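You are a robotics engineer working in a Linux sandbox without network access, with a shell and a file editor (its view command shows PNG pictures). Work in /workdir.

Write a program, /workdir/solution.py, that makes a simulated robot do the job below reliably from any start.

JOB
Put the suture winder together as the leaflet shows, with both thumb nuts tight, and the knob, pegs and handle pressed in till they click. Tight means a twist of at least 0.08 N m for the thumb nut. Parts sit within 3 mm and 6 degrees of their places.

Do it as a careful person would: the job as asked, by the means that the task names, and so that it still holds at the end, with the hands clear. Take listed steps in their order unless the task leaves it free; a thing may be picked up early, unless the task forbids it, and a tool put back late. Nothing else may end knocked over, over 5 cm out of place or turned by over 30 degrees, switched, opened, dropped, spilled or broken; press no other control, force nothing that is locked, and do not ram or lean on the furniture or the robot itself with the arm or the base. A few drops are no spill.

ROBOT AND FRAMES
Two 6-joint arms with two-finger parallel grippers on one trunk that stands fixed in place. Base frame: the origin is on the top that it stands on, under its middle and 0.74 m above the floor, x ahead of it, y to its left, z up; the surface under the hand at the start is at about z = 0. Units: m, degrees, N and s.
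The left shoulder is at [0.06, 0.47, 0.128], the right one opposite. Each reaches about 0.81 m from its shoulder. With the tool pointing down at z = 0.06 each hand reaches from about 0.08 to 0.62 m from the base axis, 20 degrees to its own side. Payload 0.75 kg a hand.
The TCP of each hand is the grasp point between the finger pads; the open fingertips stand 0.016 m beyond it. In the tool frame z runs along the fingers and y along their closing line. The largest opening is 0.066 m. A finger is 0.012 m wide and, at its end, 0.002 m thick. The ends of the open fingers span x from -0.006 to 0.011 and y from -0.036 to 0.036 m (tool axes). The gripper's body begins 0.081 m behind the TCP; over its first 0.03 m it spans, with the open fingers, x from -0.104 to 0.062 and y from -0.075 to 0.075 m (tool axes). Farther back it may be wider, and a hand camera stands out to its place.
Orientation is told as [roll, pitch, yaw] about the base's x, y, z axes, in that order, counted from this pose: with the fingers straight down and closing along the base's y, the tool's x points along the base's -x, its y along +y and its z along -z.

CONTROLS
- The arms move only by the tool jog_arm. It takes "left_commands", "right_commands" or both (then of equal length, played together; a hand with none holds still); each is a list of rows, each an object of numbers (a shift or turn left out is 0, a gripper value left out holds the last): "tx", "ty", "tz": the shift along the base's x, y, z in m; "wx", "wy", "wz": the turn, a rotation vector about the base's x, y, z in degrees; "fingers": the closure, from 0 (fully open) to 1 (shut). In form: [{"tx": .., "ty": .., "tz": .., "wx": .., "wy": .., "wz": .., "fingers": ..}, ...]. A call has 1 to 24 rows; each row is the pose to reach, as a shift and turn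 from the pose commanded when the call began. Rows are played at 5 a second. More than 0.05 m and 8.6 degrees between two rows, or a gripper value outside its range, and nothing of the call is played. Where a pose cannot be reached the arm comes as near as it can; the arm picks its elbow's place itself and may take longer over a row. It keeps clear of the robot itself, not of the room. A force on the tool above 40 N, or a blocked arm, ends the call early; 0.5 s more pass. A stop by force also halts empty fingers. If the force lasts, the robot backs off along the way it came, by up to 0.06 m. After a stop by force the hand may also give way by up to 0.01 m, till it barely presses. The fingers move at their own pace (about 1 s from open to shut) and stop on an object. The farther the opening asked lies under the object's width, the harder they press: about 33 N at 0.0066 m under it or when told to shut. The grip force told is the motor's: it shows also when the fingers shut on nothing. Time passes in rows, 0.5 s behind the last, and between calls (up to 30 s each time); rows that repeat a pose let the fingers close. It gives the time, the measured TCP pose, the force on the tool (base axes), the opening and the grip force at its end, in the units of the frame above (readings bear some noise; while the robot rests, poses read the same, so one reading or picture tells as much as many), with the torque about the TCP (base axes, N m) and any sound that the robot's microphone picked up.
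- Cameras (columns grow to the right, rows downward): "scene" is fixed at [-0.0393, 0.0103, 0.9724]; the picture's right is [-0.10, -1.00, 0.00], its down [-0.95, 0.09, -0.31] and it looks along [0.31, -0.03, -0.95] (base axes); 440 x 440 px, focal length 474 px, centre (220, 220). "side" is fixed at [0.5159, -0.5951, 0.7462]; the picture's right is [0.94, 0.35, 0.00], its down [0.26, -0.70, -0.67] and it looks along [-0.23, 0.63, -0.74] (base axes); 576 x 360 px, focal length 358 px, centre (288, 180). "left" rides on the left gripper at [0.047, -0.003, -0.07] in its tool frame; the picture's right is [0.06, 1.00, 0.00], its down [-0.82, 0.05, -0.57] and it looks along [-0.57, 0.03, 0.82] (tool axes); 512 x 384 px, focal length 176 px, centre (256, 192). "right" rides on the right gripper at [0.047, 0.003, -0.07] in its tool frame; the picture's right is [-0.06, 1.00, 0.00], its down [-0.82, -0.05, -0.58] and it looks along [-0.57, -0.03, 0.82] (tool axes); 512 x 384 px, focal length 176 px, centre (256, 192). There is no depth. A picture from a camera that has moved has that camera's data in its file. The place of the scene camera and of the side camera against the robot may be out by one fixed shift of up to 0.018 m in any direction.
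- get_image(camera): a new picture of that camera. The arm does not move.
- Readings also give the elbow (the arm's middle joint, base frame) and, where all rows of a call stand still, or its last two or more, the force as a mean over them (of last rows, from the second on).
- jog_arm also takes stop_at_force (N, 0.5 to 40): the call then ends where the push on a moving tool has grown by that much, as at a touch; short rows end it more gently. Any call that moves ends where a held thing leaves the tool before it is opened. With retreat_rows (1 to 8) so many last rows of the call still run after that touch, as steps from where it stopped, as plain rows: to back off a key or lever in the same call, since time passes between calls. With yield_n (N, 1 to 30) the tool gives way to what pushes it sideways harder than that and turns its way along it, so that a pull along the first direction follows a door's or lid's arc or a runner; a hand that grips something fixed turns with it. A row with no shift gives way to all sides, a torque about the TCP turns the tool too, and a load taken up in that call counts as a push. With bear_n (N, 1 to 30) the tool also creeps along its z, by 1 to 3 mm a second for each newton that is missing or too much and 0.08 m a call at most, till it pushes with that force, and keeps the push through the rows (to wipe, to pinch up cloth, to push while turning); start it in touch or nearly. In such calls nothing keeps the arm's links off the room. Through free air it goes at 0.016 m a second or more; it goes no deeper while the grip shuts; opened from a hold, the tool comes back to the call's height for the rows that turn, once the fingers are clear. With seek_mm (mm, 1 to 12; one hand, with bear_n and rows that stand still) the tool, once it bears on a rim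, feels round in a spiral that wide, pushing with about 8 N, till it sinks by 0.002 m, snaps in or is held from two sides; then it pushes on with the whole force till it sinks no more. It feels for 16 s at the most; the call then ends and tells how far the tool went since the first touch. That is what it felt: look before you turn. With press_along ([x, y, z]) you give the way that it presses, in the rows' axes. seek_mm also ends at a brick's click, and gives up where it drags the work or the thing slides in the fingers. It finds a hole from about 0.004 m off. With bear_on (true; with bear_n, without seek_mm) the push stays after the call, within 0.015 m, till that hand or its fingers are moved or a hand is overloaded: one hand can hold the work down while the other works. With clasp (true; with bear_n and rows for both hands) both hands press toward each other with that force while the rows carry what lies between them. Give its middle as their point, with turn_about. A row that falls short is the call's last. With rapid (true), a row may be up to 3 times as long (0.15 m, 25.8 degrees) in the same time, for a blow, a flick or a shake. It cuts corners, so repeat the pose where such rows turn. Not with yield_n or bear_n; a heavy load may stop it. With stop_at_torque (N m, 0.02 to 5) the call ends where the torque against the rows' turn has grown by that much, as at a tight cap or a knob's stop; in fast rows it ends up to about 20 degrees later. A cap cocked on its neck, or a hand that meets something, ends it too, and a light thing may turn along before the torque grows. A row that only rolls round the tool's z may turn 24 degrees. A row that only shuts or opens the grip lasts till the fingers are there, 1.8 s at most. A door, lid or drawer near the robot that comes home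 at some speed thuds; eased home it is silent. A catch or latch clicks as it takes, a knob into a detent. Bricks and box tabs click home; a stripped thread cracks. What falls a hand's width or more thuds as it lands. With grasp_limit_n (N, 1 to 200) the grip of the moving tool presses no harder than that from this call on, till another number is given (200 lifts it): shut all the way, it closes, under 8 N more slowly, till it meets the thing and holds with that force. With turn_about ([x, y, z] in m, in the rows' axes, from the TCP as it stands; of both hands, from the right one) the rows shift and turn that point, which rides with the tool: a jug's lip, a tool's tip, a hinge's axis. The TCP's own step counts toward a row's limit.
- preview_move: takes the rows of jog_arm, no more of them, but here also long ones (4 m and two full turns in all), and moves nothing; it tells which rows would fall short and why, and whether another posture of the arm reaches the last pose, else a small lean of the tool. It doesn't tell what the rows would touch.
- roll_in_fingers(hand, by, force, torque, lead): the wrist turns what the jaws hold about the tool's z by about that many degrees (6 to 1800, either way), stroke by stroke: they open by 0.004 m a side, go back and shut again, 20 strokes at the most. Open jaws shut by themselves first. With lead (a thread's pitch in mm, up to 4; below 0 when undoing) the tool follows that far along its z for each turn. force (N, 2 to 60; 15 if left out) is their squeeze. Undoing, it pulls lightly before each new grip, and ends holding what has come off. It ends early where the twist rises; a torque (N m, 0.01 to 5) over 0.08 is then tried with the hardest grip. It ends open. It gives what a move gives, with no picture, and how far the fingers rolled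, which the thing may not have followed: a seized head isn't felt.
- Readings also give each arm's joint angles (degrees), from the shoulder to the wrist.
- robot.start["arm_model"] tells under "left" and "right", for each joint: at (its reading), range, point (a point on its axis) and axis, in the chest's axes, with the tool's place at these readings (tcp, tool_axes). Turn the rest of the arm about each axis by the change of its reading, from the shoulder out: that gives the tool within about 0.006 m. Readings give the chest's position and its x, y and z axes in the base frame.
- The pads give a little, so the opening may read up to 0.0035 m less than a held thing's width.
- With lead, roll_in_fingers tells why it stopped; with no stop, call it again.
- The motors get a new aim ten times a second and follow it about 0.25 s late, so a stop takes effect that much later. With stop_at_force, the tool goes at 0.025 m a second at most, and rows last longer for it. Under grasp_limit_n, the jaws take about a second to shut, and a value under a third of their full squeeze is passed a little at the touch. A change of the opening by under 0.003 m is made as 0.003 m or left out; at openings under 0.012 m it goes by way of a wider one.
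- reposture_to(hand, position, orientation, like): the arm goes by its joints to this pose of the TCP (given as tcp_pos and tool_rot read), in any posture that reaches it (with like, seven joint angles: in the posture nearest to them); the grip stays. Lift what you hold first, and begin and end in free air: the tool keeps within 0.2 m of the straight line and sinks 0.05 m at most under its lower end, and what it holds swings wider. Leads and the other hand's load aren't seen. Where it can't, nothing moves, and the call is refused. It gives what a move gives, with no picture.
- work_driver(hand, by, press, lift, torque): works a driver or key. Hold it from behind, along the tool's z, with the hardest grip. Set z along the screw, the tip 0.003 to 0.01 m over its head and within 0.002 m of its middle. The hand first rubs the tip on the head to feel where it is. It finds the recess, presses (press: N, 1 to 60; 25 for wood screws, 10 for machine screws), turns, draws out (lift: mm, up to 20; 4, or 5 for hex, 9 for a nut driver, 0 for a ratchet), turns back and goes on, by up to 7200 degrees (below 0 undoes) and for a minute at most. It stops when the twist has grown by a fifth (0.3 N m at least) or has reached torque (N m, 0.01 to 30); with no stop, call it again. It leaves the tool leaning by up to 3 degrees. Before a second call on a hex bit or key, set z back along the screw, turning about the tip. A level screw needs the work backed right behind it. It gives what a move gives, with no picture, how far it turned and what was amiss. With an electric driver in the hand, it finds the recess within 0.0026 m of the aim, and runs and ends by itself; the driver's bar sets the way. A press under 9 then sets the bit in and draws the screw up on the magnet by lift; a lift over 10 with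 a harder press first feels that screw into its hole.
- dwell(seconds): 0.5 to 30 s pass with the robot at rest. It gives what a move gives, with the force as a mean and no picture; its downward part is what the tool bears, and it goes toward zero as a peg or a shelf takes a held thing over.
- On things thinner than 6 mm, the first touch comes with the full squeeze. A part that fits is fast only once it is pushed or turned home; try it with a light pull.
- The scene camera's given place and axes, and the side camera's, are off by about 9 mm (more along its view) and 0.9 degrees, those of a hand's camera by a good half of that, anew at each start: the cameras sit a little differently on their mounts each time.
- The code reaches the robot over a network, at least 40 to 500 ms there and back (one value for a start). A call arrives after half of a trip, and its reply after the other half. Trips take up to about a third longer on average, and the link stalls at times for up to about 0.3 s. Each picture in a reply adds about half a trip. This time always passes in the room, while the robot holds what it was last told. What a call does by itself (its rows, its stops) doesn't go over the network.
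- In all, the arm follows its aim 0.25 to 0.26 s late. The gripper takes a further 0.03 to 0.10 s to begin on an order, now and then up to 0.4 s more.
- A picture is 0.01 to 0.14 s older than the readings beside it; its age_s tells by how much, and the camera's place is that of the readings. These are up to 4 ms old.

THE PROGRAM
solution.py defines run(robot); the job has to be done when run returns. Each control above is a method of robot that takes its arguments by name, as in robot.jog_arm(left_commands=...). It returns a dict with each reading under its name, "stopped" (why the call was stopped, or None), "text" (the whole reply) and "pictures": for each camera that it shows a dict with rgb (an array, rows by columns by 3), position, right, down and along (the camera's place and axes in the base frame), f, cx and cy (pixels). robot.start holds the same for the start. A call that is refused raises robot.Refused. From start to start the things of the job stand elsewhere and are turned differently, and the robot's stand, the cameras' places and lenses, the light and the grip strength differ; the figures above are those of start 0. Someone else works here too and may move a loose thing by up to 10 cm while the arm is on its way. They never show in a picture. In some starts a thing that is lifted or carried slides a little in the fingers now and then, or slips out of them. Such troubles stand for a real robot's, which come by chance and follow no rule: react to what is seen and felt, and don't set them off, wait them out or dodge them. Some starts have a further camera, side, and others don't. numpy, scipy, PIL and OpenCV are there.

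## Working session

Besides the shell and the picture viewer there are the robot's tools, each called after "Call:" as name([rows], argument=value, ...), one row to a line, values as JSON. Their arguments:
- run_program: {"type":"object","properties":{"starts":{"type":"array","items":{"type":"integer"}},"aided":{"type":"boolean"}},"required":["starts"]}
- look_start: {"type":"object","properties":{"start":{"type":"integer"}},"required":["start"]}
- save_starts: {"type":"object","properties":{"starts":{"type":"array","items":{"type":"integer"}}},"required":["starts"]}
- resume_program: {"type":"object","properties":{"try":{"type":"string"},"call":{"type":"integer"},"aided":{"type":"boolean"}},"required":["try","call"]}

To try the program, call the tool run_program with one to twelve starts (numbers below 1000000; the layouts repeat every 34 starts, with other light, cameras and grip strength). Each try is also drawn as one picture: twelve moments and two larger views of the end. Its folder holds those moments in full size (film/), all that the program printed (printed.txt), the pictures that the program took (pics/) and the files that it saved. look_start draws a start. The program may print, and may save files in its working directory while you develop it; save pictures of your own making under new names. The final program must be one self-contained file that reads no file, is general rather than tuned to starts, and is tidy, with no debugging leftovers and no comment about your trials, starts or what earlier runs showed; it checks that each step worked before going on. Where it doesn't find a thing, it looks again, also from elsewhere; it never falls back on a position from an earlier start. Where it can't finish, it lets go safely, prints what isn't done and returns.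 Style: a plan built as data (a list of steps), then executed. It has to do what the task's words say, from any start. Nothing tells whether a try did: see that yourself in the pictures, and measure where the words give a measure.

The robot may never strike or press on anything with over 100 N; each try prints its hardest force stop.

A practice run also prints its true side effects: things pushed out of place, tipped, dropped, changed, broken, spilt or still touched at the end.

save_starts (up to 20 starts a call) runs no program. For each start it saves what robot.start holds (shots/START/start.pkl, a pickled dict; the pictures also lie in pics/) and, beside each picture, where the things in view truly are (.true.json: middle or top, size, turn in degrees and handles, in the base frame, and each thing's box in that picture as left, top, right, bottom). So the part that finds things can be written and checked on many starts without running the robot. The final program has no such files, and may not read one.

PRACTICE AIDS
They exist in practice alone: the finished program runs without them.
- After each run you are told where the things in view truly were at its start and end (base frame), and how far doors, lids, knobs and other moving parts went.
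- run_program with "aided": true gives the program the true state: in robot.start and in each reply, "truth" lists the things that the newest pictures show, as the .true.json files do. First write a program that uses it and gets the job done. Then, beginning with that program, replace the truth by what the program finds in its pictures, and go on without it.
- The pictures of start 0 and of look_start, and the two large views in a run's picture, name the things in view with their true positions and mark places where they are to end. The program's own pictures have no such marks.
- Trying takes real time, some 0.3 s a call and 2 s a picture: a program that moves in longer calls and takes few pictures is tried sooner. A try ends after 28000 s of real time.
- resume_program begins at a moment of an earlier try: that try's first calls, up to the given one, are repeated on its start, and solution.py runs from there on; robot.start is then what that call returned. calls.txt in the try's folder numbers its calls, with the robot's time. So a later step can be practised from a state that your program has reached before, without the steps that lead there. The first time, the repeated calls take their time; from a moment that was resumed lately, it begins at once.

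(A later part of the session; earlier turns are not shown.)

```bash
cd /workdir && cat src/h_world.py src/k_plan.py
```

```text
# ---------------------------------------------------------------- looking

THINGS = {"base": "base", "leaflet": "leaflet", "rest": "rest", "block": "block", "reel": "reel", "axle": "axle",
          "knob": "knob", "roller": "roller", "winding wheel": "winding wheel", "crank wheel": "crank wheel",
          "first nut": "nut", "second nut": "nut", "handle": "handle", "first peg": "peg", "second peg": "peg"}
PARKED = {hand: backward(hand, at_mm(300, 440 * side, 330, TOOL_DOWN)) for hand, side in SIDES.items()}
FIXTURES = Shape(lathe("mask", [(58, 0), (58, 25), (40, 70), (26, 90), (26, 900)])
                 + [solid for x, y, _ in SHOULDERS.values() for solid in
                    lathe("mask", [(105, 0), (105, 40), (80, 80), (70, 190)], (x / MM, y / MM, 0))
                    + box("mask", (x / MM - 200, x / MM), (y / MM - 70, y / MM + 70), (0, 80))])
SWEEP = np.array([1, 1, 1, 0.5, 0.5, 0.3])
LANDMARKS = ("base", "rest", "block")
ON_TABLE = spread_of((3, 3, 0.15), (0.05, 0.05, 3))


@dataclass(eq=False)
class Shot:
    """A hand camera's picture with the arm's state when it was taken."""
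    arm: Arm
    picture: Picture
    joints: np.ndarray
    opening: float
    robot_parts: list

    def fresh(self):
        return self.joints is self.arm.joints

    def posture(self):
        return self.joints + self.arm.errors.angles + self.fresh() * self.arm.play.angles

    def frame(self):
        return forward(self.arm.hand, self.posture()) @ self.arm.camera.local

    def motion(self, point):
        arm, out = self.arm, np.zeros((6, len(self.arm.belief.covariance)))
        out[:, arm.errors.slot] = jacobian(arm.hand, self.posture(), point)
        out[:, arm.play.slot] = self.fresh() * out[:, arm.errors.slot]
        out[:, arm.camera.slot] = arm.camera.own_motion(point, forward(arm.hand, self.posture()))
        return out

    def noise(self, thing):
        """What a fit may be off by; a thing's distance is only as good as the model's size."""
        noise = spread_of(0.1, 0.05) if self.fresh() else spread_of(0.7, 0.12)
        ray = carry(inverse(self.frame()), thing.middle()) * 0.2 * MM / thing.shape.radius
        return noise + np.pad(np.outer(ray, ray), (0, 3))


def shortest_way(lengths, passable):
    """The stops on the shortest way from stop 0 to stop 1; a link is only checked when a way needs it."""
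    passable = functools.cache(passable)
    for _ in range(1200):
        before, way = dijkstra(lengths, indices=0, return_predecessors=True)[1], [1]
        while way[-1] > 0:
            way.append(int(before[way[-1]]))
        if way[-1] < 0:
            break
        blocked = [link for link in zip(way, way[1:]) if not passable(*sorted(link))]
        if not blocked:
            return way[-2::-1]
        for link in blocked:
            lengths[link] = lengths[link[::-1]] = 0
    return []


class World:
    def __init__(self, robot):
        self.robot, self.belief = robot, Belief()
        self.arms = {hand: Arm(robot, hand, self.belief) for hand in SIDES}
        self.things = {name: Thing(self.belief, name, kind) for name, kind in THINGS.items()}
        for arm, partner in itertools.permutations(self.arms.values()):
            arm.partner = partner

    def known(self):
        return [thing for thing in self.things.values() if thing.known]

    def bodies(self, shot, without=()):
        """Everything that is expected in a picture, in the camera's frame."""
        things = [(thing.shape, thing.frame()) for thing in self.known() if thing not in without]
        view = inverse(shot.frame())
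        return ([(SHAPES["table"], view), (fingers_at(shot.opening), inverse(shot.arm.camera.local))]
                + [(shape, view @ frame) for shape, frame in shot.robot_parts + things])

    def robot_parts(self, arm):
        """What an arm's camera may see of the robot, apart from its own fingers."""
        other = arm.partner
        balls = [np.c_[arm_balls(other.hand, other.posture(), BODY_BALLS[::3] + [0, 0, 0, 0.008])],
                 np.c_[arm_balls(arm.hand, arm.posture(), np.zeros((0, 4)))][:-3]]
        return [(Balls(np.vstack(balls)), np.eye(4)), (FIXTURES, np.eye(4)), (fingers_at(other.opening), other.frame())]

    def shoot(self, arm):
        picture = Picture(self.robot.get_image(camera=arm.hand)["pictures"][arm.hand])
        arm.moved_to(backward(arm.hand, picture.told @ inverse(arm.told_mount)))
        shot = Shot(arm, picture, arm.joints, arm.opening, self.robot_parts(arm))
        pixels = np.mgrid[8:picture.size[0]:12, 8:picture.size[1]:12].reshape(2, -1).T
        depth, paint = cast(self.bodies(shot), picture.rays(pixels))
        colours = picture.smooth[pixels[:, 1], pixels[:, 0]][(paint == PAINT["table"]) & (depth < 0.6)]
        colours = colours[(abs(hue(colours) - PAINT_MEAN[PAINT["table"]]) < [0.8, 0.17, 0.17]).all(1)]
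        if len(colours) > 60:
            arm.gains = TABLE_COLOUR / np.median(colours[colours[:, 1] >= np.median(colours[:, 1])], axis=0)
        picture.balance(arm.gains)
        return shot

    def outline_fit(self, shot, thing, guess=None):
        """Fits a thing's outline to the picture, near where it is believed to be or near a guess."""
        view = inverse(shot.frame())
        start, doubt = view @ thing.frame(), self.belief.doubt(thing, shot) + shot.noise(thing)
        if guess is not None:
            start, doubt = view @ guess, spread_of((4, 4, 10), 3)
        found = fit(shot.picture, thing.shape, start, doubt, self.bodies(shot, [thing]))
        found.pull += found.information @ difference(start, view @ thing.frame())
        return found

    def believe(self, shot, thing, found, least_share=0.5):
        if found.share >= least_share:
            self.belief.update(thing, shot, found, shot.noise(thing))
        return found.share >= least_share

    def measure(self, shot, thing):
        """Believes what a picture shows of a thing if its outline lies well on the edges."""
        return self.believe(shot, thing, self.outline_fit(shot, thing))

    def track(self, shot, thing, doubt, far_doubt=None):
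        """Measures a thing that may have shifted by about `doubt` or, if that fits much better, by far more."""
        thing.loosen(doubt)
        found = self.outline_fit(shot, thing)
        self.shares = round(found.share, 2)  # dev
        if found.points > 12 and found.share < 0.8:
            covariance = self.belief.covariance.copy()
            thing.loosen(15 * doubt if far_doubt is None else far_doubt)
            far = self.outline_fit(shot, thing)
            self.shares = (round(found.share, 2), round(far.share, 2))  # dev
            if far.share > max(found.share + 0.15, 0.55 if far_doubt is None else 0.7):
                log("   shifted", thing.name, self.shares, difference(far.frame, found.frame) / U6)
                return self.believe(shot, thing, far)
            self.belief.covariance = covariance
        return self.believe(shot, thing, found)

    def turn_round(self, shot, thing):
        """Believes a lying part to be the other way round if its outline fits clearly better so; tells if it is."""
        frame = thing.frame()
        pivot = pose(carry(frame, np.array(LOOKS[thing.kind].anchor) * MM))
        turned = pivot @ pose(rotation=rz(np.pi)) @ inverse(pivot) @ frame
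        shares = [self.outline_fit(shot, thing, guess).share for guess in (frame, turned)]
        log("   ends", np.array(shares))
        if abs(frame[2, 2]) < 0.5 and shares[1] > max(shares[0] + 0.12, 0.7):
            thing.put(None, turned, ON_TABLE)
            thing.ends_known = True
            return True
        return False

    def measure_fingers(self, shot):
        arm = shot.arm
        found = fit(shot.picture, fingers_at(shot.opening), inverse(arm.camera.local),
                    self.belief.doubt(arm.fingers, arm.camera), [])
        if found.share < 0.8:
            return False
        self.belief.update(arm.fingers, arm.camera, found)
        return True

    # ------------------------------------------------------------ getting about

    def obstacles(self, arm, without=(), other_at=None):
        """What an arm must keep clear of; as long as the leaflet isn't found, that is all under its height."""
        points = [thing.points() for thing in self.known() if thing not in without and thing is not arm.held]
        if not self.things["leaflet"].known:
            roof = np.mgrid[-0.5:0.8:0.02, -0.7:0.7:0.02, 0.275:0.28].reshape(3, -1).T
            points.append(roof[norm_of(roof - SHOULDERS[arm.hand]) > 0.33])
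        other = arm.partner
        middles, radii = arm_balls(other.hand, other.posture() if other_at is None else other_at, other.balls())
        small = radii < 0.011
        return Obstacles(np.vstack(points + [middles[small]]), np.c_[middles, radii + 0.012][~small])

    def route(self, arm, goal, obstacles, opening, room):
        """Postures that take the arm to goal with room to spare: the shortest way over a map of possible stops."""
        start, balls = arm.posture(), arm.balls(opening)

        def gaps(postures):
            return obstacles.gaps(*arm_balls(arm.hand, postures, balls), far=0.03)

        ends, end_tools = gaps(np.array([start, goal])), forward(arm.hand, np.array([start, goal]))

        def spare(postures):
            """Near the ends of the way there need be no more room than at the ends."""
            apart = cdist(forward(arm.hand, postures)[:, :3, 3], end_tools[:, :3, 3])
            return gaps(postures) - np.minimum(room, (np.minimum(0.6 * ends, ends - 0.001) + 0.15 * apart).min(1))

        def free(a, b):
            way = np.linspace(a, b, 2 + int(abs((b - a) * SWEEP).max() / (1.5 * DEG)))
            return all(spare(way[::stride]).min() >= 0 for stride in (6, 1))

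        if free(start, goal):
            return [goal]
        chance, stops = np.random.default_rng(len(arm.trail)), arm.trail[-30:]
        for tool, posture in zip(end_tools, (start, goal)):
            ways = np.vstack([EZ, -tool[:3, 2], 0.6 * (rz(np.arange(6) * 60 * DEG) @ [1, 0, 1])])
            stops += list(backward(arm.hand, shifted(tool, np.vstack([0.05 * ways, 0.12 * ways[:2]]))))
            stops += list(posture + np.outer((8, 18, 32, 50), [0, -1, 0.15, 0, 0.3, 0]) * DEG)
        stops += [np.r_[waist, np.radians([-8, elbow, 0, wrist, roll])] for waist in np.linspace(start[0], goal[0], 5)
                  for elbow, wrist in ((78, 100), (55, 118)) for roll in (-90, 0, 90)]
        for count in (0, 60, 300):
            stops += list(start + chance.random((count, 1)) * (goal - start) + chance.normal(size=(count, 6)) * 0.35)
            places = np.array([stop for stop in stops if leeway(stop) > 0] + [start])
            places = np.vstack([start, goal, places[spare(places) >= 0]])
            if way := shortest_way(cdist(places * SWEEP, places * SWEEP) + 0.05, lambda a, b: free(*places[[a, b]])):
                return places[way]
        return None

    def travel(self, arm, goal, opening=None):
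        """Takes the arm to a posture by a free way."""
        for attempt in range(3):
            widest, obstacles = max(arm.opening, opening or 0), self.obstacles(arm)
            ways = (self.route(arm, goal, obstacles, widest, room) for room in (0.022, 0.012))
            way = next((way for way in ways if way is not None), None)
            if way is None:
                raise Trouble(f"there is no free way for the {arm.hand} arm")
            arm.trail += list(way)
            try:
                return arm.follow(way, (0.03 if arm.held else 0.045) / (1 + attempt), opening)
            except Stopped:
                if attempt == 2:
                    raise

    def park(self, arm):
        if abs(PARKED[arm.hand] - arm.posture()).max() > 5 * DEG:
            self.travel(arm, PARKED[arm.hand])

    def bring(self, arm, goal, opening=None):
        """Takes an arm to a posture with the other one out of its way."""
        self.park(arm.partner)
        self.travel(arm, goal, opening)

    def viewpoint(self, arm, point, distance, facing=None, lean=0.0):
        """A free posture from which the hand's camera sees a point, looking along `facing` if it can."""
        turns = rz(np.radians(np.arange(0, 360, 20)))
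        leans = np.radians([0, 15, 30, 45])
        rotations = (turns[:, None, None] @ ry(leans)[:, None] @ turns.swapaxes(1, 2)[:, None, None]
                     @ turns @ TOOL_DOWN)
        rotations, tilts = rotations.reshape(-1, 3, 3), np.tile(np.repeat(leans, len(turns)), len(turns))
        sight = arm.camera.local[:3, 3] + distance * unit([-0.2, 0, 1])
        postures = backward(arm.hand, pose(point - rotations @ sight, rotations))
        if facing is None:
            costs = 0.2 * abs(postures - arm.posture()).sum(1)
        else:
            costs = np.linalg.norm(rotations[:, :2, 0] + [np.cos(facing), np.sin(facing)], axis=1)
        costs = costs + 2 * abs(tilts - lean)
        usable = np.flatnonzero(leeway(postures) > 4 * DEG)
        obstacles = self.obstacles(arm, other_at=PARKED[arm.partner.hand])
        order = usable[np.argsort(costs[usable])]
        for first in range(0, min(len(order), 240), 12):
            batch = postures[order[first:first + 12]]
            free = obstacles.gaps(*arm_balls(arm.hand, batch, arm.balls(FULL_OPENING)), far=0.03) > 0.02
            if free.any():
                return batch[free][0]
        return None


# ---------------------------------------------------------------- the plan

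# The leaflet's steps in order: what is done, to which part, and how.
PLAN = (
    ("mount", "reel", {}),
    ("mount", "axle", {}),
    ("mount", "knob", {"clicks": True, "backed": "axle"}),
    ("mount", "roller", {}),
    ("mount", "winding wheel", {}),
    ("mount", "crank wheel", {}),
    ("mount", "first nut", {}),
    ("tighten", "first nut", {}),
    ("mount", "second nut", {}),
    ("tighten", "second nut", {}),
    ("mount", "handle", {"clicks": True}),
    ("mount", "first peg", {"clicks": True}),
    ("mount", "second peg", {"clicks": True}),
)


def let_go(fitter):
    """Sets down whatever is still held, a peg on its end, and takes both hands clear."""
    moves = [(arm, functools.partial(fitter.put_down, arm.held, tilt=0 if arm.held.kind == "peg" else None))
             for arm in fitter.arms if arm.held]
    moves += [(arm, functools.partial(fitter.world.park, arm)) for arm in fitter.arms]
    for arm, move in moves:
        try:
            move()
        except (Trouble, ValueError) as trouble:
            print(f"The {arm.hand} hand isn't clear: {trouble}.")


def run(robot):
    fitter, to_do = Fitter(World(robot)), list(PLAN)
    try:
        fitter.eyes.look_round()
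        while to_do:
            action, name, options = to_do[0]
            getattr(fitter, action)(name, **options)
            print(f"Done: {action} the {name}.")
            to_do.pop(0)
    except (Trouble, ValueError) as trouble:
        print(f"Giving up: {trouble}.")
        print("Not done: " + ", ".join(f"{action} the {name}" for action, name, _ in to_do) + ".")
    let_go(fitter)
```

```bash
cd /workdir && cat src/h3_eyes.py src/f_belief.py
```

```text
# ---------------------------------------------------------------- looking about

# Points on the left half of the table (x, y) and the way the camera faces there; the right arm mirrors them.
SWEEPS = (((0.52, 0.27, 0), (0.3, 0.27, 0), (0.08, 0.25, 0), (0.15, 0.02, -90), (0.42, 0.02, -90)),
          ((0.45, 0.42, 60), (0.3, 0.1, 180), (0.0, 0.2, -150), (-0.17, 0.3, -130), (-0.15, 0.1, -120)))
BASE_VIEWS = ((-90, 0), (0, 30), (170, 15), (60, 30))
SURVEY_RANGE, BASE_RANGE, CLOSE_RANGE = 0.42, 0.25, 0.16


class Eyes:
    def __init__(self, world):
        self.world, self.things, self.arms = world, world.things, list(world.arms.values())

    def view(self, arm, point, distance, facing=None, lean=15):
        """A list with the picture of a point from some distance; empty if the arm can't get there."""
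        facing = None if facing is None else facing * SIDES[arm.hand] * DEG
        posture = self.world.viewpoint(arm, point, distance, facing, lean * DEG)
        if posture is None:
            return []
        try:
            self.world.bring(arm, posture, None if arm.held else FULL_OPENING)
        except Trouble as trouble:
            print(f"Skipping a view: {trouble}.")
            return []
        return [self.world.shoot(arm)]

    def sweep(self, spots):
        return [shot for arm in self.arms for x, y, facing in spots
                for shot in self.view(arm, np.array([x, y * SIDES[arm.hand], 0]), SURVEY_RANGE, facing, 0)]

    def close_view(self, point, distance=CLOSE_RANGE, **options):
        for arm in sorted(self.arms, key=lambda arm: norm(point - SHOULDERS[arm.hand])):
            if shots := self.view(arm, point, distance, **options):
                return shots
        return []

    def search(self, shots, names):
        """Looks for things in some pictures; gives the names of those that aren't there."""
        finder = Finder(self.world, shots, [self.things[name] for name in names])
        return [name for name in names if not finder.find(self.things[name])]

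    def look_round(self):
        """Finds the base, calibrates both arms on it, and finds everything else."""
        world, base = self.world, self.things["base"]
        for arm in self.arms:
            tool = arm.frame()
            outward = (tool[:3, 3] - SHOULDERS[arm.hand]) * [1, 1, 0]
            high = SHOULDERS[arm.hand] + min(norm(outward), 0.38) * unit(outward) + 0.21 * EZ
            arm.take_aim(backward(arm.hand, pose(high, tool[:3, :3])))
        shots, sweeps = self.sweep(SWEEPS[0]), list(SWEEPS[1:])

        def insist(names):
            while (names := self.search(shots, names)) and sweeps:
                shots.extend(self.sweep(sweeps.pop()))
            return names

        if insist(["base"]):
            raise Trouble("the base is nowhere to be seen")
        Finder(world, shots, [base]).calibrate()
        insist(["leaflet"])
        shots += [shot for arm in self.arms for facing, lean in BASE_VIEWS
                  for shot in self.view(arm, base.middle(), BASE_RANGE, facing, lean)]
        if len(Finder(world, shots, [base]).calibrate()) < len(self.arms):
            raise Trouble("the hand cameras can't make out the base")
        for name in insist([name for name in THINGS if name != "base"]):
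            print(f"The {name} hasn't been seen yet.")
        self.find_pegs()

    def find_pegs(self):
        """The pegs are thin and mirror what is round them, so their block gets a closer look."""
        block = self.things["block"]
        shots = [shot for facing in (-90, 0) * block.known
                 for shot in self.close_view(block.middle() + 0.03 * EZ, 0.19, facing=facing)]
        for shot in shots:
            self.world.track(shot, block, 0.2 * ON_TABLE)
        self.search(shots, [name for name, kind in THINGS.items() if kind == "peg"])

    def glance(self, arm):
        """Takes a picture and checks the calibration on the landmarks in it; gives those that are in place too."""
        shot = self.world.shoot(arm)
        landmarks = [self.things[name] for name in LANDMARKS if self.things[name].known]
        return shot, [thing for thing in landmarks if self.world.track(shot, thing, 0 * ON_TABLE, ON_TABLE)]

    def moved(self, shot):
        """Names of the large things that fill a good part of a picture and don't lie on its edges."""
        names = []
        for thing in (self.things[name] for name in (*LANDMARKS, "leaflet") if self.things[name].known):
            found = self.world.outline_fit(shot, thing)
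            if found.points > 80 and found.share < 0.3:
                names.append(thing.name)
        return names

    def find_holes(self, wheel):
        """Looks from two sides how a wheel on its stud is turned."""
        shots = [shot for facing in (-90, 30) for shot in self.close_view(wheel.middle(), facing=facing, lean=0)]
        if any("base" in self.moved(shot) for shot in shots):
            self.locate(self.things["base"])
        elif shots:
            finder = Finder(self.world, shots, [wheel])
            frame = nearest_turn(wheel.kind, finder.keyed(wheel, wheel.frame(), finder.scans), wheel.frame())
            log("   holes", difference(frame, wheel.frame())[5] / DEG)
            wheel.put(wheel.parent, frame, spread_of(0.3, (0.2, 0.2, 4)))
            finder.refine(wheel, finder.scans)

    def look_at(self, thing):
        """A close picture of where a thing is believed to be, from another side each time."""
        facing, thing.looks = 110 * thing.looks if thing.looks else None, thing.looks + 1
        shots = self.close_view(thing.middle().clip(None, [1, 1, 0.07]), max(CLOSE_RANGE, 1.5 * thing.shape.radius),
                                facing=facing)
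        for shot in shots:
            if names := self.moved(shot):
                self.search(shots, names)
        return shots

    def locate(self, thing, places=()):
        """Makes sure where a thing is: looks closely where it was, then round that spot, then all over."""
        def round_spot(distance, lean):
            spot = thing.middle() * [1, 1, 0]
            return [shot for facing in (-90, 90) * thing.known
                    for shot in self.close_view(spot, distance, facing=facing, lean=lean)]

        wider = [functools.partial(round_spot, 0.25, 15), functools.partial(round_spot, 0.36, 0)]
        wider += [functools.partial(self.sweep, spots) for spots in SWEEPS]
        hosts, shots = [self.things[NESTS[thing.kind][0]]] if thing.kind in NESTS else [], []
        for _ in range(4):
            if thing.known:
                aimed, close = thing.middle(), self.look_at(thing)
                shots += close
                if close and Finder(self.world, close, [thing]).find(thing, places):
                    if norm(thing.middle() - aimed) < 0.05:
                        return
                    continue
            while wider:
                shots += wider.pop(0)()
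                self.search(shots, [host.name for host in hosts])
                if Finder(self.world, shots, [thing]).find(thing, places):
                    break
            else:
                break
        thing.letdowns.clear()
        raise Trouble(f"the {thing.name} is nowhere to be seen")


# ---------------------------------------------------------------- where everything is believed to be

class Belief:
    """A Kalman filter over the arms' joint errors, the cameras' mounts and the things' poses."""

    def __init__(self):
        self.unknowns, self.covariance = [], np.zeros((0, 0))

    def add(self, unknown, covariance):
        unknown.slot = slice(len(self.covariance), len(self.covariance) + 6)
        self.unknowns.append(unknown)
        self.covariance = np.pad(self.covariance, (0, 6))
        self.reset(unknown, covariance)

    def reset(self, unknown, covariance, kept=0.0):
        """Scales down what is known of one unknown and adds new doubt."""
        self.covariance[unknown.slot] *= kept
        self.covariance[:, unknown.slot] *= kept
        self.covariance[unknown.slot, unknown.slot] += covariance

    def sensitivity(self, node, viewer):
        """Change of a node's pose in the viewer's axes with every unknown."""
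        origin = node.frame()[:3, 3]
        return both(viewer.frame()[:3, :3].T) @ (node.motion(origin) - viewer.motion(origin))

    def doubt(self, node, viewer):
        slopes = self.sensitivity(node, viewer)
        return slopes @ self.covariance @ slopes.T

    def update(self, node, viewer, found, noise=spread_of(0.1, 0.05)):
        slopes = self.sensitivity(node, viewer)
        shared = self.covariance @ slopes.T
        gain = shared @ np.linalg.inv(np.eye(6) + found.information @ (slopes @ shared + noise))
        self.covariance -= gain @ found.information @ shared.T
        self.covariance = (self.covariance + self.covariance.T) / 2
        step = gain @ found.pull
        for unknown in self.unknowns:
            unknown.correct(step[unknown.slot])


class JointErrors:
    def __init__(self, belief, covariance):
        self.angles = np.zeros(6)
        belief.add(self, covariance)

    def correct(self, step):
        self.angles += step


class Node:
    """A pose relative to a parent: another node, an arm's tool, or None for the robot's base frame."""

    def __init__(self, belief, parent, local, covariance):
        self.belief, self.parent, self.local = belief, parent, local
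        belief.add(self, covariance)

    def parent_frame(self):
        return self.parent.frame() if self.parent else np.eye(4)

    def frame(self):
        return self.parent_frame() @ self.local

    def correct(self, step):
        self.local = nudged(self.local, step)

    def motion(self, point):
        """Shift of a point that rides with this node, and the node's turn, for each unknown."""
        out = self.parent.motion(point) if self.parent else np.zeros((6, len(self.belief.covariance)))
        out[:, self.slot] += self.own_motion(point, self.parent_frame())
        return out

    def own_motion(self, point, parent_frame):
        lever = np.eye(6)
        lever[:3, 3:] = -crossing(point - (parent_frame @ self.local)[:3, 3])
        return lever @ both(parent_frame[:3, :3])


class Thing(Node):
    def __init__(self, belief, name, kind):
        super().__init__(belief, None, np.eye(4), np.zeros((6, 6)))
        self.name, self.kind, self.looks, self.letdowns = name, kind, 0, []
        self.known, self.ends_known, self.seat = False, False, None

    @property
    def shape(self):
        return SHAPES[self.kind]

    def middle(self):
        return carry(self.frame(), self.shape.middle)

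    def letdowns_at(self, frame):
        """How often a hand has set out for the thing at about this pose since it was last taken."""
        return sum(norm(carry(frame, self.shape.middle) - spot) < 0.016 for spot in self.letdowns)

    def put(self, parent, frame, covariance):
        """Takes the thing to be at frame and to go with parent; the doubt is in the parent's axes."""
        self.parent, self.known = parent, True
        self.local = inverse(self.parent_frame()) @ frame
        self.belief.reset(self, np.zeros((6, 6)))
        self.loosen(covariance)

    def loosen(self, covariance):
        """Adds doubt about the thing's middle and about its turn round that."""
        lever = np.eye(6)
        lever[:3, 3:] = crossing(self.local[:3, :3] @ self.shape.middle)
        self.belief.reset(self, lever @ covariance @ lever.T, kept=1.0)

    def points(self):
        return carry(self.frame(), self.shape.skin(0.008 if self.kind == "leaflet" else 0.003)[0])
```

```bash
cd /workdir && diff tmp/src_034/j_skill.py src/j_skill.py | head -260; cat tools/ed.py; cat dev/dev_solution.py; cat dev/main.py; cat dev/harness.py | head -90
```

```text
100c100
<     def perches(self, thing):
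---
>     def perches(self, thing, tilt=None):
109c109
<         lies = resting(thing.kind)
---
>         lies = resting(thing.kind, tilt)
120c120
<     def put_down(self, thing, target=None):
---
>     def put_down(self, thing, target=None, tilt=None):
122c122
<         cost, stance, perches = np.inf, None, list(self.perches(thing))
---
>         cost, stance, perches = np.inf, None, list(self.perches(thing, tilt))
143c143
<         thing.ends_known = True
---
>         thing.ends_known = target is not None
214,216c214,216
<     "handle": seat("crank wheel", (HANDLE_CIRCLE, 0, 3), (0, 0, -10), 4.5),
<     "first peg": seat("winding wheel", (PEG_CIRCLE, 0, 3), (0, 0, -10), 4.5),
<     "second peg": seat("winding wheel", (-PEG_CIRCLE, 0, 3), (0, 0, -10), 4.5),
---
>     "handle": seat("crank wheel", (HANDLE_CIRCLE, 0, 3), (0, 0, -10), 2.5),
>     "first peg": seat("winding wheel", (PEG_CIRCLE, 0, 3), (0, 0, -10), 3.5),
>     "second peg": seat("winding wheel", (-PEG_CIRCLE, 0, 3), (0, 0, -10), 3.5),
222a223,227
>     def __init__(self, world):
>         super().__init__(world)
>         for name, place in SEATS.items():
>             self.things[name].seat = place
> 
225,226c230,231
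<         host = self.things[SEATS[thing.name].host].frame()
<         return host @ SEATS[thing.name].frame, host[:3, :3] @ SEATS[thing.name].stroke
---
>         host = self.things[thing.seat.host].frame()
>         return host @ thing.seat.frame, host[:3, :3] @ thing.seat.stroke
246c251
<         frame, seat = self.home(thing)[0], SEATS[thing.name]
---
>         frame, seat = self.home(thing)[0], thing.seat
257c262
<         thing.put(self.things[SEATS[thing.name].host], frame, spread_of(0.3, (0.2, 0.2, 2)))
---
>         thing.put(self.things[thing.seat.host], frame, spread_of(0.3, (0.2, 0.2, 2)))
263c268
<         arm, host = thing.parent, self.things[SEATS[thing.name].host]
---
>         arm, host = thing.parent, self.things[thing.seat.host]
266,268c271,272
<             if host.name != "base":
<                 landmarks += [self.world.track(shot, host, spread_of(0.1, (0.05, 0.05, 2))) and self.things["base"]]
<             if self.things["base"] not in landmarks and "base" in self.eyes.moved(shot):
---
>             seen = host.kind in KEY_HOLES and self.world.track(shot, host, spread_of(0.1, (0.05, 0.05, 2)))
>             if not seen and self.things["base"] not in landmarks and "base" in self.eyes.moved(shot):
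276c280
<         arm, way, left = thing.parent, unit(self.home(thing)[1]), SEATS[thing.name].left
---
>         arm, way, left = thing.parent, unit(self.home(thing)[1]), thing.seat.left
292,293c296,297
<     def seek(self, thing, force):
<         """Lets the hand feel round for the hole and push on."""
---
>     def seek(self, thing):
>         """Lets the hand feel gently round for the hole and push on; whether it found it."""
295,296c299,300
<         arm.act("jog_arm", bear_n=force, seek_mm=4, press_along=unit(self.home(thing)[1]).tolist(),
<                 **{arm.hand + "_commands": [{"tx": 0}] * 2})
---
>         stopped = arm.act("jog_arm", bear_n=8, seek_mm=4, press_along=unit(self.home(thing)[1]).tolist(),
>                           **{arm.hand + "_commands": [{"tx": 0}] * 2})
298c302,303
<         said(arm.reply); state(self, thing, "   seek")  # dev
---
>         state(self, thing, f"   seek {str(stopped)[30:50]} {self.clicks()}")
>         return "sank" in str(stopped)
310c315
<             if self.progress(thing)[0] < SEATS[thing.name].left + 0.002:
---
>             if self.progress(thing)[0] < thing.seat.left + 0.002:
312c317
<             self.seek(thing, 8)
---
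>             self.seek(thing)
319c324
<             if SEATS[thing.name].host == "base":
---
>             if thing.seat.host == "base":
324,325c329,330
<     def press(self, thing, backer=None):
<         """Pushes the held part ever harder, against the backing hand if there is one, till it clicks."""
---
>     def press(self, thing, limit, backer=None):
>         """Pushes the held part ever harder, against the backing hand if there is one; whether it clicks."""
328,330c333,335
<         tools, short = {arm: arm.frame() for arm in pushes}, self.progress(thing)[0]
<         for force in range(4, 45, 4):
<             gone = {thing.parent: min(short - self.progress(thing)[0], 0.008) + 0.0015, backer: 0.0005}
---
>         tools, start, travel = {arm: arm.frame() for arm in pushes}, self.progress(thing)[0], 0.0
>         for force in range(4, limit + 1, 4):
>             gone = {thing.parent: min(travel, 0.008 if backer else 0.004) + 0.0015, backer: 0.0005}
335c340,341
<             stopped = jog_together({arm: np.linspace(arm.aim, goal, 4)[[1, 2, 3, 3]] for arm, goal in goals.items()})
---
>             stopped = jog_together({arm: np.linspace(arm.aim, goal, 4)[[1, 2, 3, 3]] for arm, goal in goals.items()},
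>                                    pushing=True)
337c343,345
<             astray = self.progress(thing)[0] < -0.005 or self.progress(thing)[1] > 0.012
---
>             short, aside = self.progress(thing)
>             travel = start - short
>             astray = short < -0.005 or aside > 0.012 or (travel > 0.0065 and not backer)
341,342c349,365
<         if self.clicks() == heard:
<             raise Trouble(f"the {thing.name} doesn't click")
---
>         if self.clicks() == heard and travel > 0.004 and not backer:
>             thing.put(thing.parent, shifted(thing.frame(), (0.001 - travel) * way), PUSHED)
>         return self.clicks() > heard
> 
>     def click_in(self, thing):
>         """Presses home a part that is held by its sides; whether it clicks.
> 
>         Pressed hard onto its hole's rim it would slide in the fingers, so in doubt the hand feels for the hole
>         first. If it is in there and still doesn't click, it is left standing, to be taken anew.
>         """
>         arm, heard, left = thing.parent, self.clicks(), thing.seat.left
>         if self.progress(thing)[0] < left + 0.001 and self.press(thing, 16):
>             return True
>         if self.seek(thing) and self.clicks() == heard and not self.press(thing, 28):
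>             if self.engaged(thing) and self.progress(thing)[0] < left + 0.002:
>                 self.back_off(arm)
>         return self.clicks() > heard
346c369
<         arm, wheel = thing.parent, self.things[SEATS[thing.name].host]
---
>         arm, wheel = thing.parent, self.things[thing.seat.host]
349c372
<         angle = wrap(heading(SEATS[thing.name].frame[:3, 3]) - heading(carry(inverse(wanted), thing.frame()[:3, 3])))
---
>         angle = wrap(heading(thing.seat.frame[:3, 3]) - heading(carry(inverse(wanted), thing.frame()[:3, 3])))
396,397c419,421
<             self.press(thing, back and back.arm)
<         if SEATS[thing.name].host in KEY_HOLES:
---
>             if not (self.press(thing, 44, back.arm) if back else self.click_in(thing)):
>                 raise Trouble(f"the {thing.name} doesn't click")
>         if thing.seat.host in KEY_HOLES:
429,430c453,454
<         """Puts a part in its place, trying again after mishaps."""
<         thing, heard, seen, mishaps = self.things[name], self.clicks(), False, 0
---
>         """Puts a part in its place, trying again after mishaps; every other time with a new grip."""
>         thing, heard, seen = self.things[name], self.clicks(), False
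433c457
<                 if isinstance(thing.parent, Arm) and mishaps % 2 == 0:
---
>                 if isinstance(thing.parent, Arm) and number % 2 == 0 and thing.kind != "peg":
437,438c461,462
<                 if not clicked and SEATS[name].host in KEY_HOLES:
<                     self.eyes.find_holes(self.things[SEATS[name].host])
---
>                 if not clicked and thing.seat.host in KEY_HOLES:
>                     self.eyes.find_holes(self.things[thing.seat.host])
447c471
<                 seen, mishaps = False, mishaps + 1
---
>                 seen = False
474c498
<         return self.progress(nut)[0] if seen else SEATS[nut.name].left
---
>         return self.progress(nut)[0] if seen else nut.seat.left
533c557
<         arm.slide(shifted(arm.frame(), (SEATS[nut.name].left + 0.002 - height) * EZ), 0.003, 0.0015, learn=False)
---
>         arm.slide(shifted(arm.frame(), (nut.seat.left + 0.002 - height) * EZ), 0.003, 0.0015, learn=False)
def sub(p,*pairs):
    p='/workdir/src/'+p if not p.startswith('/') else p
    s=open(p).read()
    for a,b in pairs:
        if isinstance(a,tuple): i=s.index(a[0]);j=s.index(a[1],i) if a[1] else len(s);s=s[:i]+b+s[j:]
        else:
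            assert a in s,(p,a);s=s.replace(a,b)
    open(p,'w').write(s)
exec(open('/workdir/dev/lib.py').read()); exec(open('/workdir/dev/harness.py').read())
exec(open('/workdir/dev/main.py').read())
import traceback
_run=run
_World=World
LAST={}
def run(robot):
    to_file();r=Proxy(robot);t0=time.time()
    class W(_World):
        def __init__(s,rb): super().__init__(rb);LAST['w']=s
    globals()['World']=W
    depth=[0]
    for m in('mount','tighten'):
        def wrap_(f):
            def g(self,name,**k):
                r.tag=name;log('==',f.__name__,name,'call',r.n,'shot',len(SHOTS),'t %.0f'%r.time,'real %.0f'%(time.time()-t0))
                depth[0]+=1
                try: f(self,name,**k)
                except Trouble as t:
                    if depth[0]>1: raise
                    print('Giving (dev goes on):',t);let_go(self)
                finally: depth[0]-=1
            return g
        setattr(Fitter,m,wrap_(getattr(Fitter,m)))
    try: _run(r)
    except Exception: print(traceback.format_exc()[-1500:])
    finally:
        save_logs(LAST['w']);print('calls',r.n,'shots',len(SHOTS),'real %.0f cpu %.0f'%(time.time()-t0,time.process_time()))
if os.path.exists('/workdir/dev/opts.py'): exec(open('/workdir/dev/opts.py').read())
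# dev only: call counting, state snapshots, truth seeding
class Proxy:
    def __init__(s,r,n=0): s.r=r;s.n=n;s.start=r.start;s.Refused=r.Refused;s.log=[];s.tag='';s.time=0
    def __getattr__(s,k):
        f=getattr(s.r,k)
        def g(**a):
            s.n+=1;o=f(**a);s.last=o;s.time=o.get('time',s.time)
            s.log.append((s.n,s.tag,k,a,{x:y for x,y in o.items() if x not in('pictures',)}));return o
        return g
def get_state(w):
    nm=lambda p:None if p is None else getattr(p,'name',None) or p.hand
    return dict(n=w.robot.n,cov=w.belief.covariance.copy(),things={n:(t.known,nm(t.parent),t.local.copy(),{k:v for k,v in vars(t).items() if isinstance(v,(bool,int,float,str))}) for n,t in w.things.items()},
        arms={n:dict(err=a.errors.angles.copy(),play=a.play.angles.copy(),cam=a.camera.local.copy(),held=nm(a.held),rest={k:getattr(a,k) for k in('joints','aim','opening','told_mount','extra_lags','gains')}) for n,a in w.arms.items()})
def set_state(w,S):
    look={**w.things,**w.arms,None:None};w.belief.covariance=S['cov'].copy()
    for n,(k,p,l,x) in S['things'].items(): t=w.things[n];vars(t).update(x);t.known,t.parent,t.local=k,look[p],l.copy()
    for n,d in S['arms'].items():
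        a=w.arms[n];a.errors.angles=d['err'].copy();a.play.angles=d['play'].copy();a.camera.local=d['cam'].copy();a.held=look[d['held']]
        for k,v in d['rest'].items(): setattr(a,k,v.copy() if hasattr(v,'copy') else v)
    w.robot.n=S['n']
def snap(w,tag):
    pickle.dump(get_state(w),open(f'state_{tag}.pkl','wb'));open('snaps.txt','a').write(f'{tag}@{w.robot.n} ')
def resumed(robot,path,start):
    r=Proxy(robot);r.start=pickle.load(open(f'/workdir/shots/{start%34}/start.pkl','rb'));w=World(r);set_state(w,pickle.load(open(path,'rb')));return w
SHOTS=[]
_shoot=World.shoot
def shoot_logged(self,arm):
    sh=_shoot(self,arm)
    if isinstance(self.robot,Proxy): SHOTS.append((self.robot.tag,arm.hand,sh.picture.rgb.astype(np.uint8),sh.picture.told,sh.picture.f,get_state(self)))
    return sh
World.shoot=shoot_logged
def save_logs(w): pickle.dump(dict(shots=SHOTS,calls=w.robot.log),open('log.pkl','wb'))
def start_no(): return int(os.getcwd().split('start')[-1].split('_')[0])
def seed_truth(w,s):
    TF=true_frames(truth(s%34))
    for n,T in TF.items(): w.things[n].put(None,T,spread_of((.5,.5,.1),(.05,.05,.5)))
    if 'leaflet' not in TF: w.things['leaflet'].put(None,at_mm(-300,0,0,rz(90*DEG)),spread_of(1,1))
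    B=w.things['block'].frame()
    if 'first peg' not in TF: w.things['first peg'].put(None,B@at_mm(0,0,7),spread_of(1,1))
    if 'second peg' not in TF:
        x=carry(inverse(B),w.things['first peg'].middle())[0]
        w.things['second peg'].put(None,B@at_mm(0 if abs(x)>.02 else -45,0,7),spread_of(1,1))
def old_shot(entry):
    """(world, shot) as they were when a logged picture was taken"""
    tag,hand,rgb,told,f,S=entry;fk=Fake(0);w=World(Proxy(fk));set_state(w,S)
    data=dict(rgb=rgb,f=f,cx=256,cy=192,position=told[:3,3],right=told[:3,0],down=told[:3,1],along=told[:3,2])
    a=w.arms[hand];p=Picture(data);p.balance(a.gains);return w,Shot(a,p,a.joints,a.opening,w.robot_parts(a))
exec(open('/workdir/dev/fake.py').read())
def begin(robot):
    w=World(Proxy(robot))
    for a in w.arms.values(): a.take_aim(np.r_[a.joints[0],PARKED[a.hand][1:5],a.joints[5]])
    for a in w.arms.values(): w.park(a)
    seed_truth(w,start_no())
    for a in w.arms.values():
        sg=SIDES[a.hand]
        for k,(f,lean) in enumerate(((-90,0),(0,30),(170,15),(60,30))):
            q=w.viewpoint(a,w.things['base'].middle(),.25,f*sg*DEG,lean*DEG)
            if q is None: continue
            w.travel(a,q);sh=w.shoot(a);w.measure_fingers(sh);w.measure(sh,w.things['base'])
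        w.park(a)
    return w
def brief(o,h):
    return '%s F%s op%.1f ff%.0f | %s'%((np.array(o[h+'_tcp_pos'])*1000).round(1),np.array(o.get(h+'_mean force',o[h+'_force'])).round(1),o[h+'_opening']*1000,o[h+'_finger_force'],o['stopped'])
def log(*a): print(' '.join(str(round(float(x),2) if isinstance(x,float) else x) for x in a).replace('np.float64',''))
def state(h,t,tag=''):
    a=t.parent;s,o=h.progress(t);print(tag,'short %.1f off %.1f'%(s/MM,o/MM),'F',a.force.round(0),'op %.1f'%(a.opening/MM),a.reply['stopped'] or '')
def said(a):
    T=a['text'];print('   >>',' | '.join(l for l in T.split('\n') if not any(k in l[:24] for k in('left_','right_','chest','joints allow','stops so far')))[:520])
MOVES=[]
_follow=Arm.follow
def follow_logged(self,postures,pace=.04,opening=None,learn=True):
    j0,a0,x0=self.joints.copy(),self.aim.copy(),self.extra_lags.copy();want=np.atleast_2d(postures)-self.errors.angles-self.play.angles
    _follow(self,postures,pace,opening,learn)
    if learn: MOVES.append(dict(hand=self.hand,j0=j0,a0=a0,want=want,j1=self.joints.copy(),a1=self.aim.copy(),pace=pace,x0=x0,n=self.robot.n if isinstance(self.robot,Proxy) else 0))
Arm.follow=follow_logged
def save_logs(w): pickle.dump(dict(shots=SHOTS,calls=w.robot.log,moves=MOVES),open('log.pkl','wb'))

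def tru(w,name):
    k=THINGS[name];T=[t for t in w.robot.last.get('truth',[]) if KIND[t['name']]==k]
    if not T: return None
    t=min(T,key=lambda t:norm(np.array(t['centre'])-w.things[name].middle()));return carry(inverse(w.things['base'].frame()),t['centre'])/MM,t.get('yaw')

import builtins
def to_file():
    F=open('dev.txt','w',buffering=1)
    def pr(*a,**k):
        t=' '.join(map(str,a));F.write(t+'\n')
        if t.startswith(('Mishap','Giving','Not done','Traceback','calls','Skipping','The ')): builtins.print(t)
    globals()['print']=pr
```

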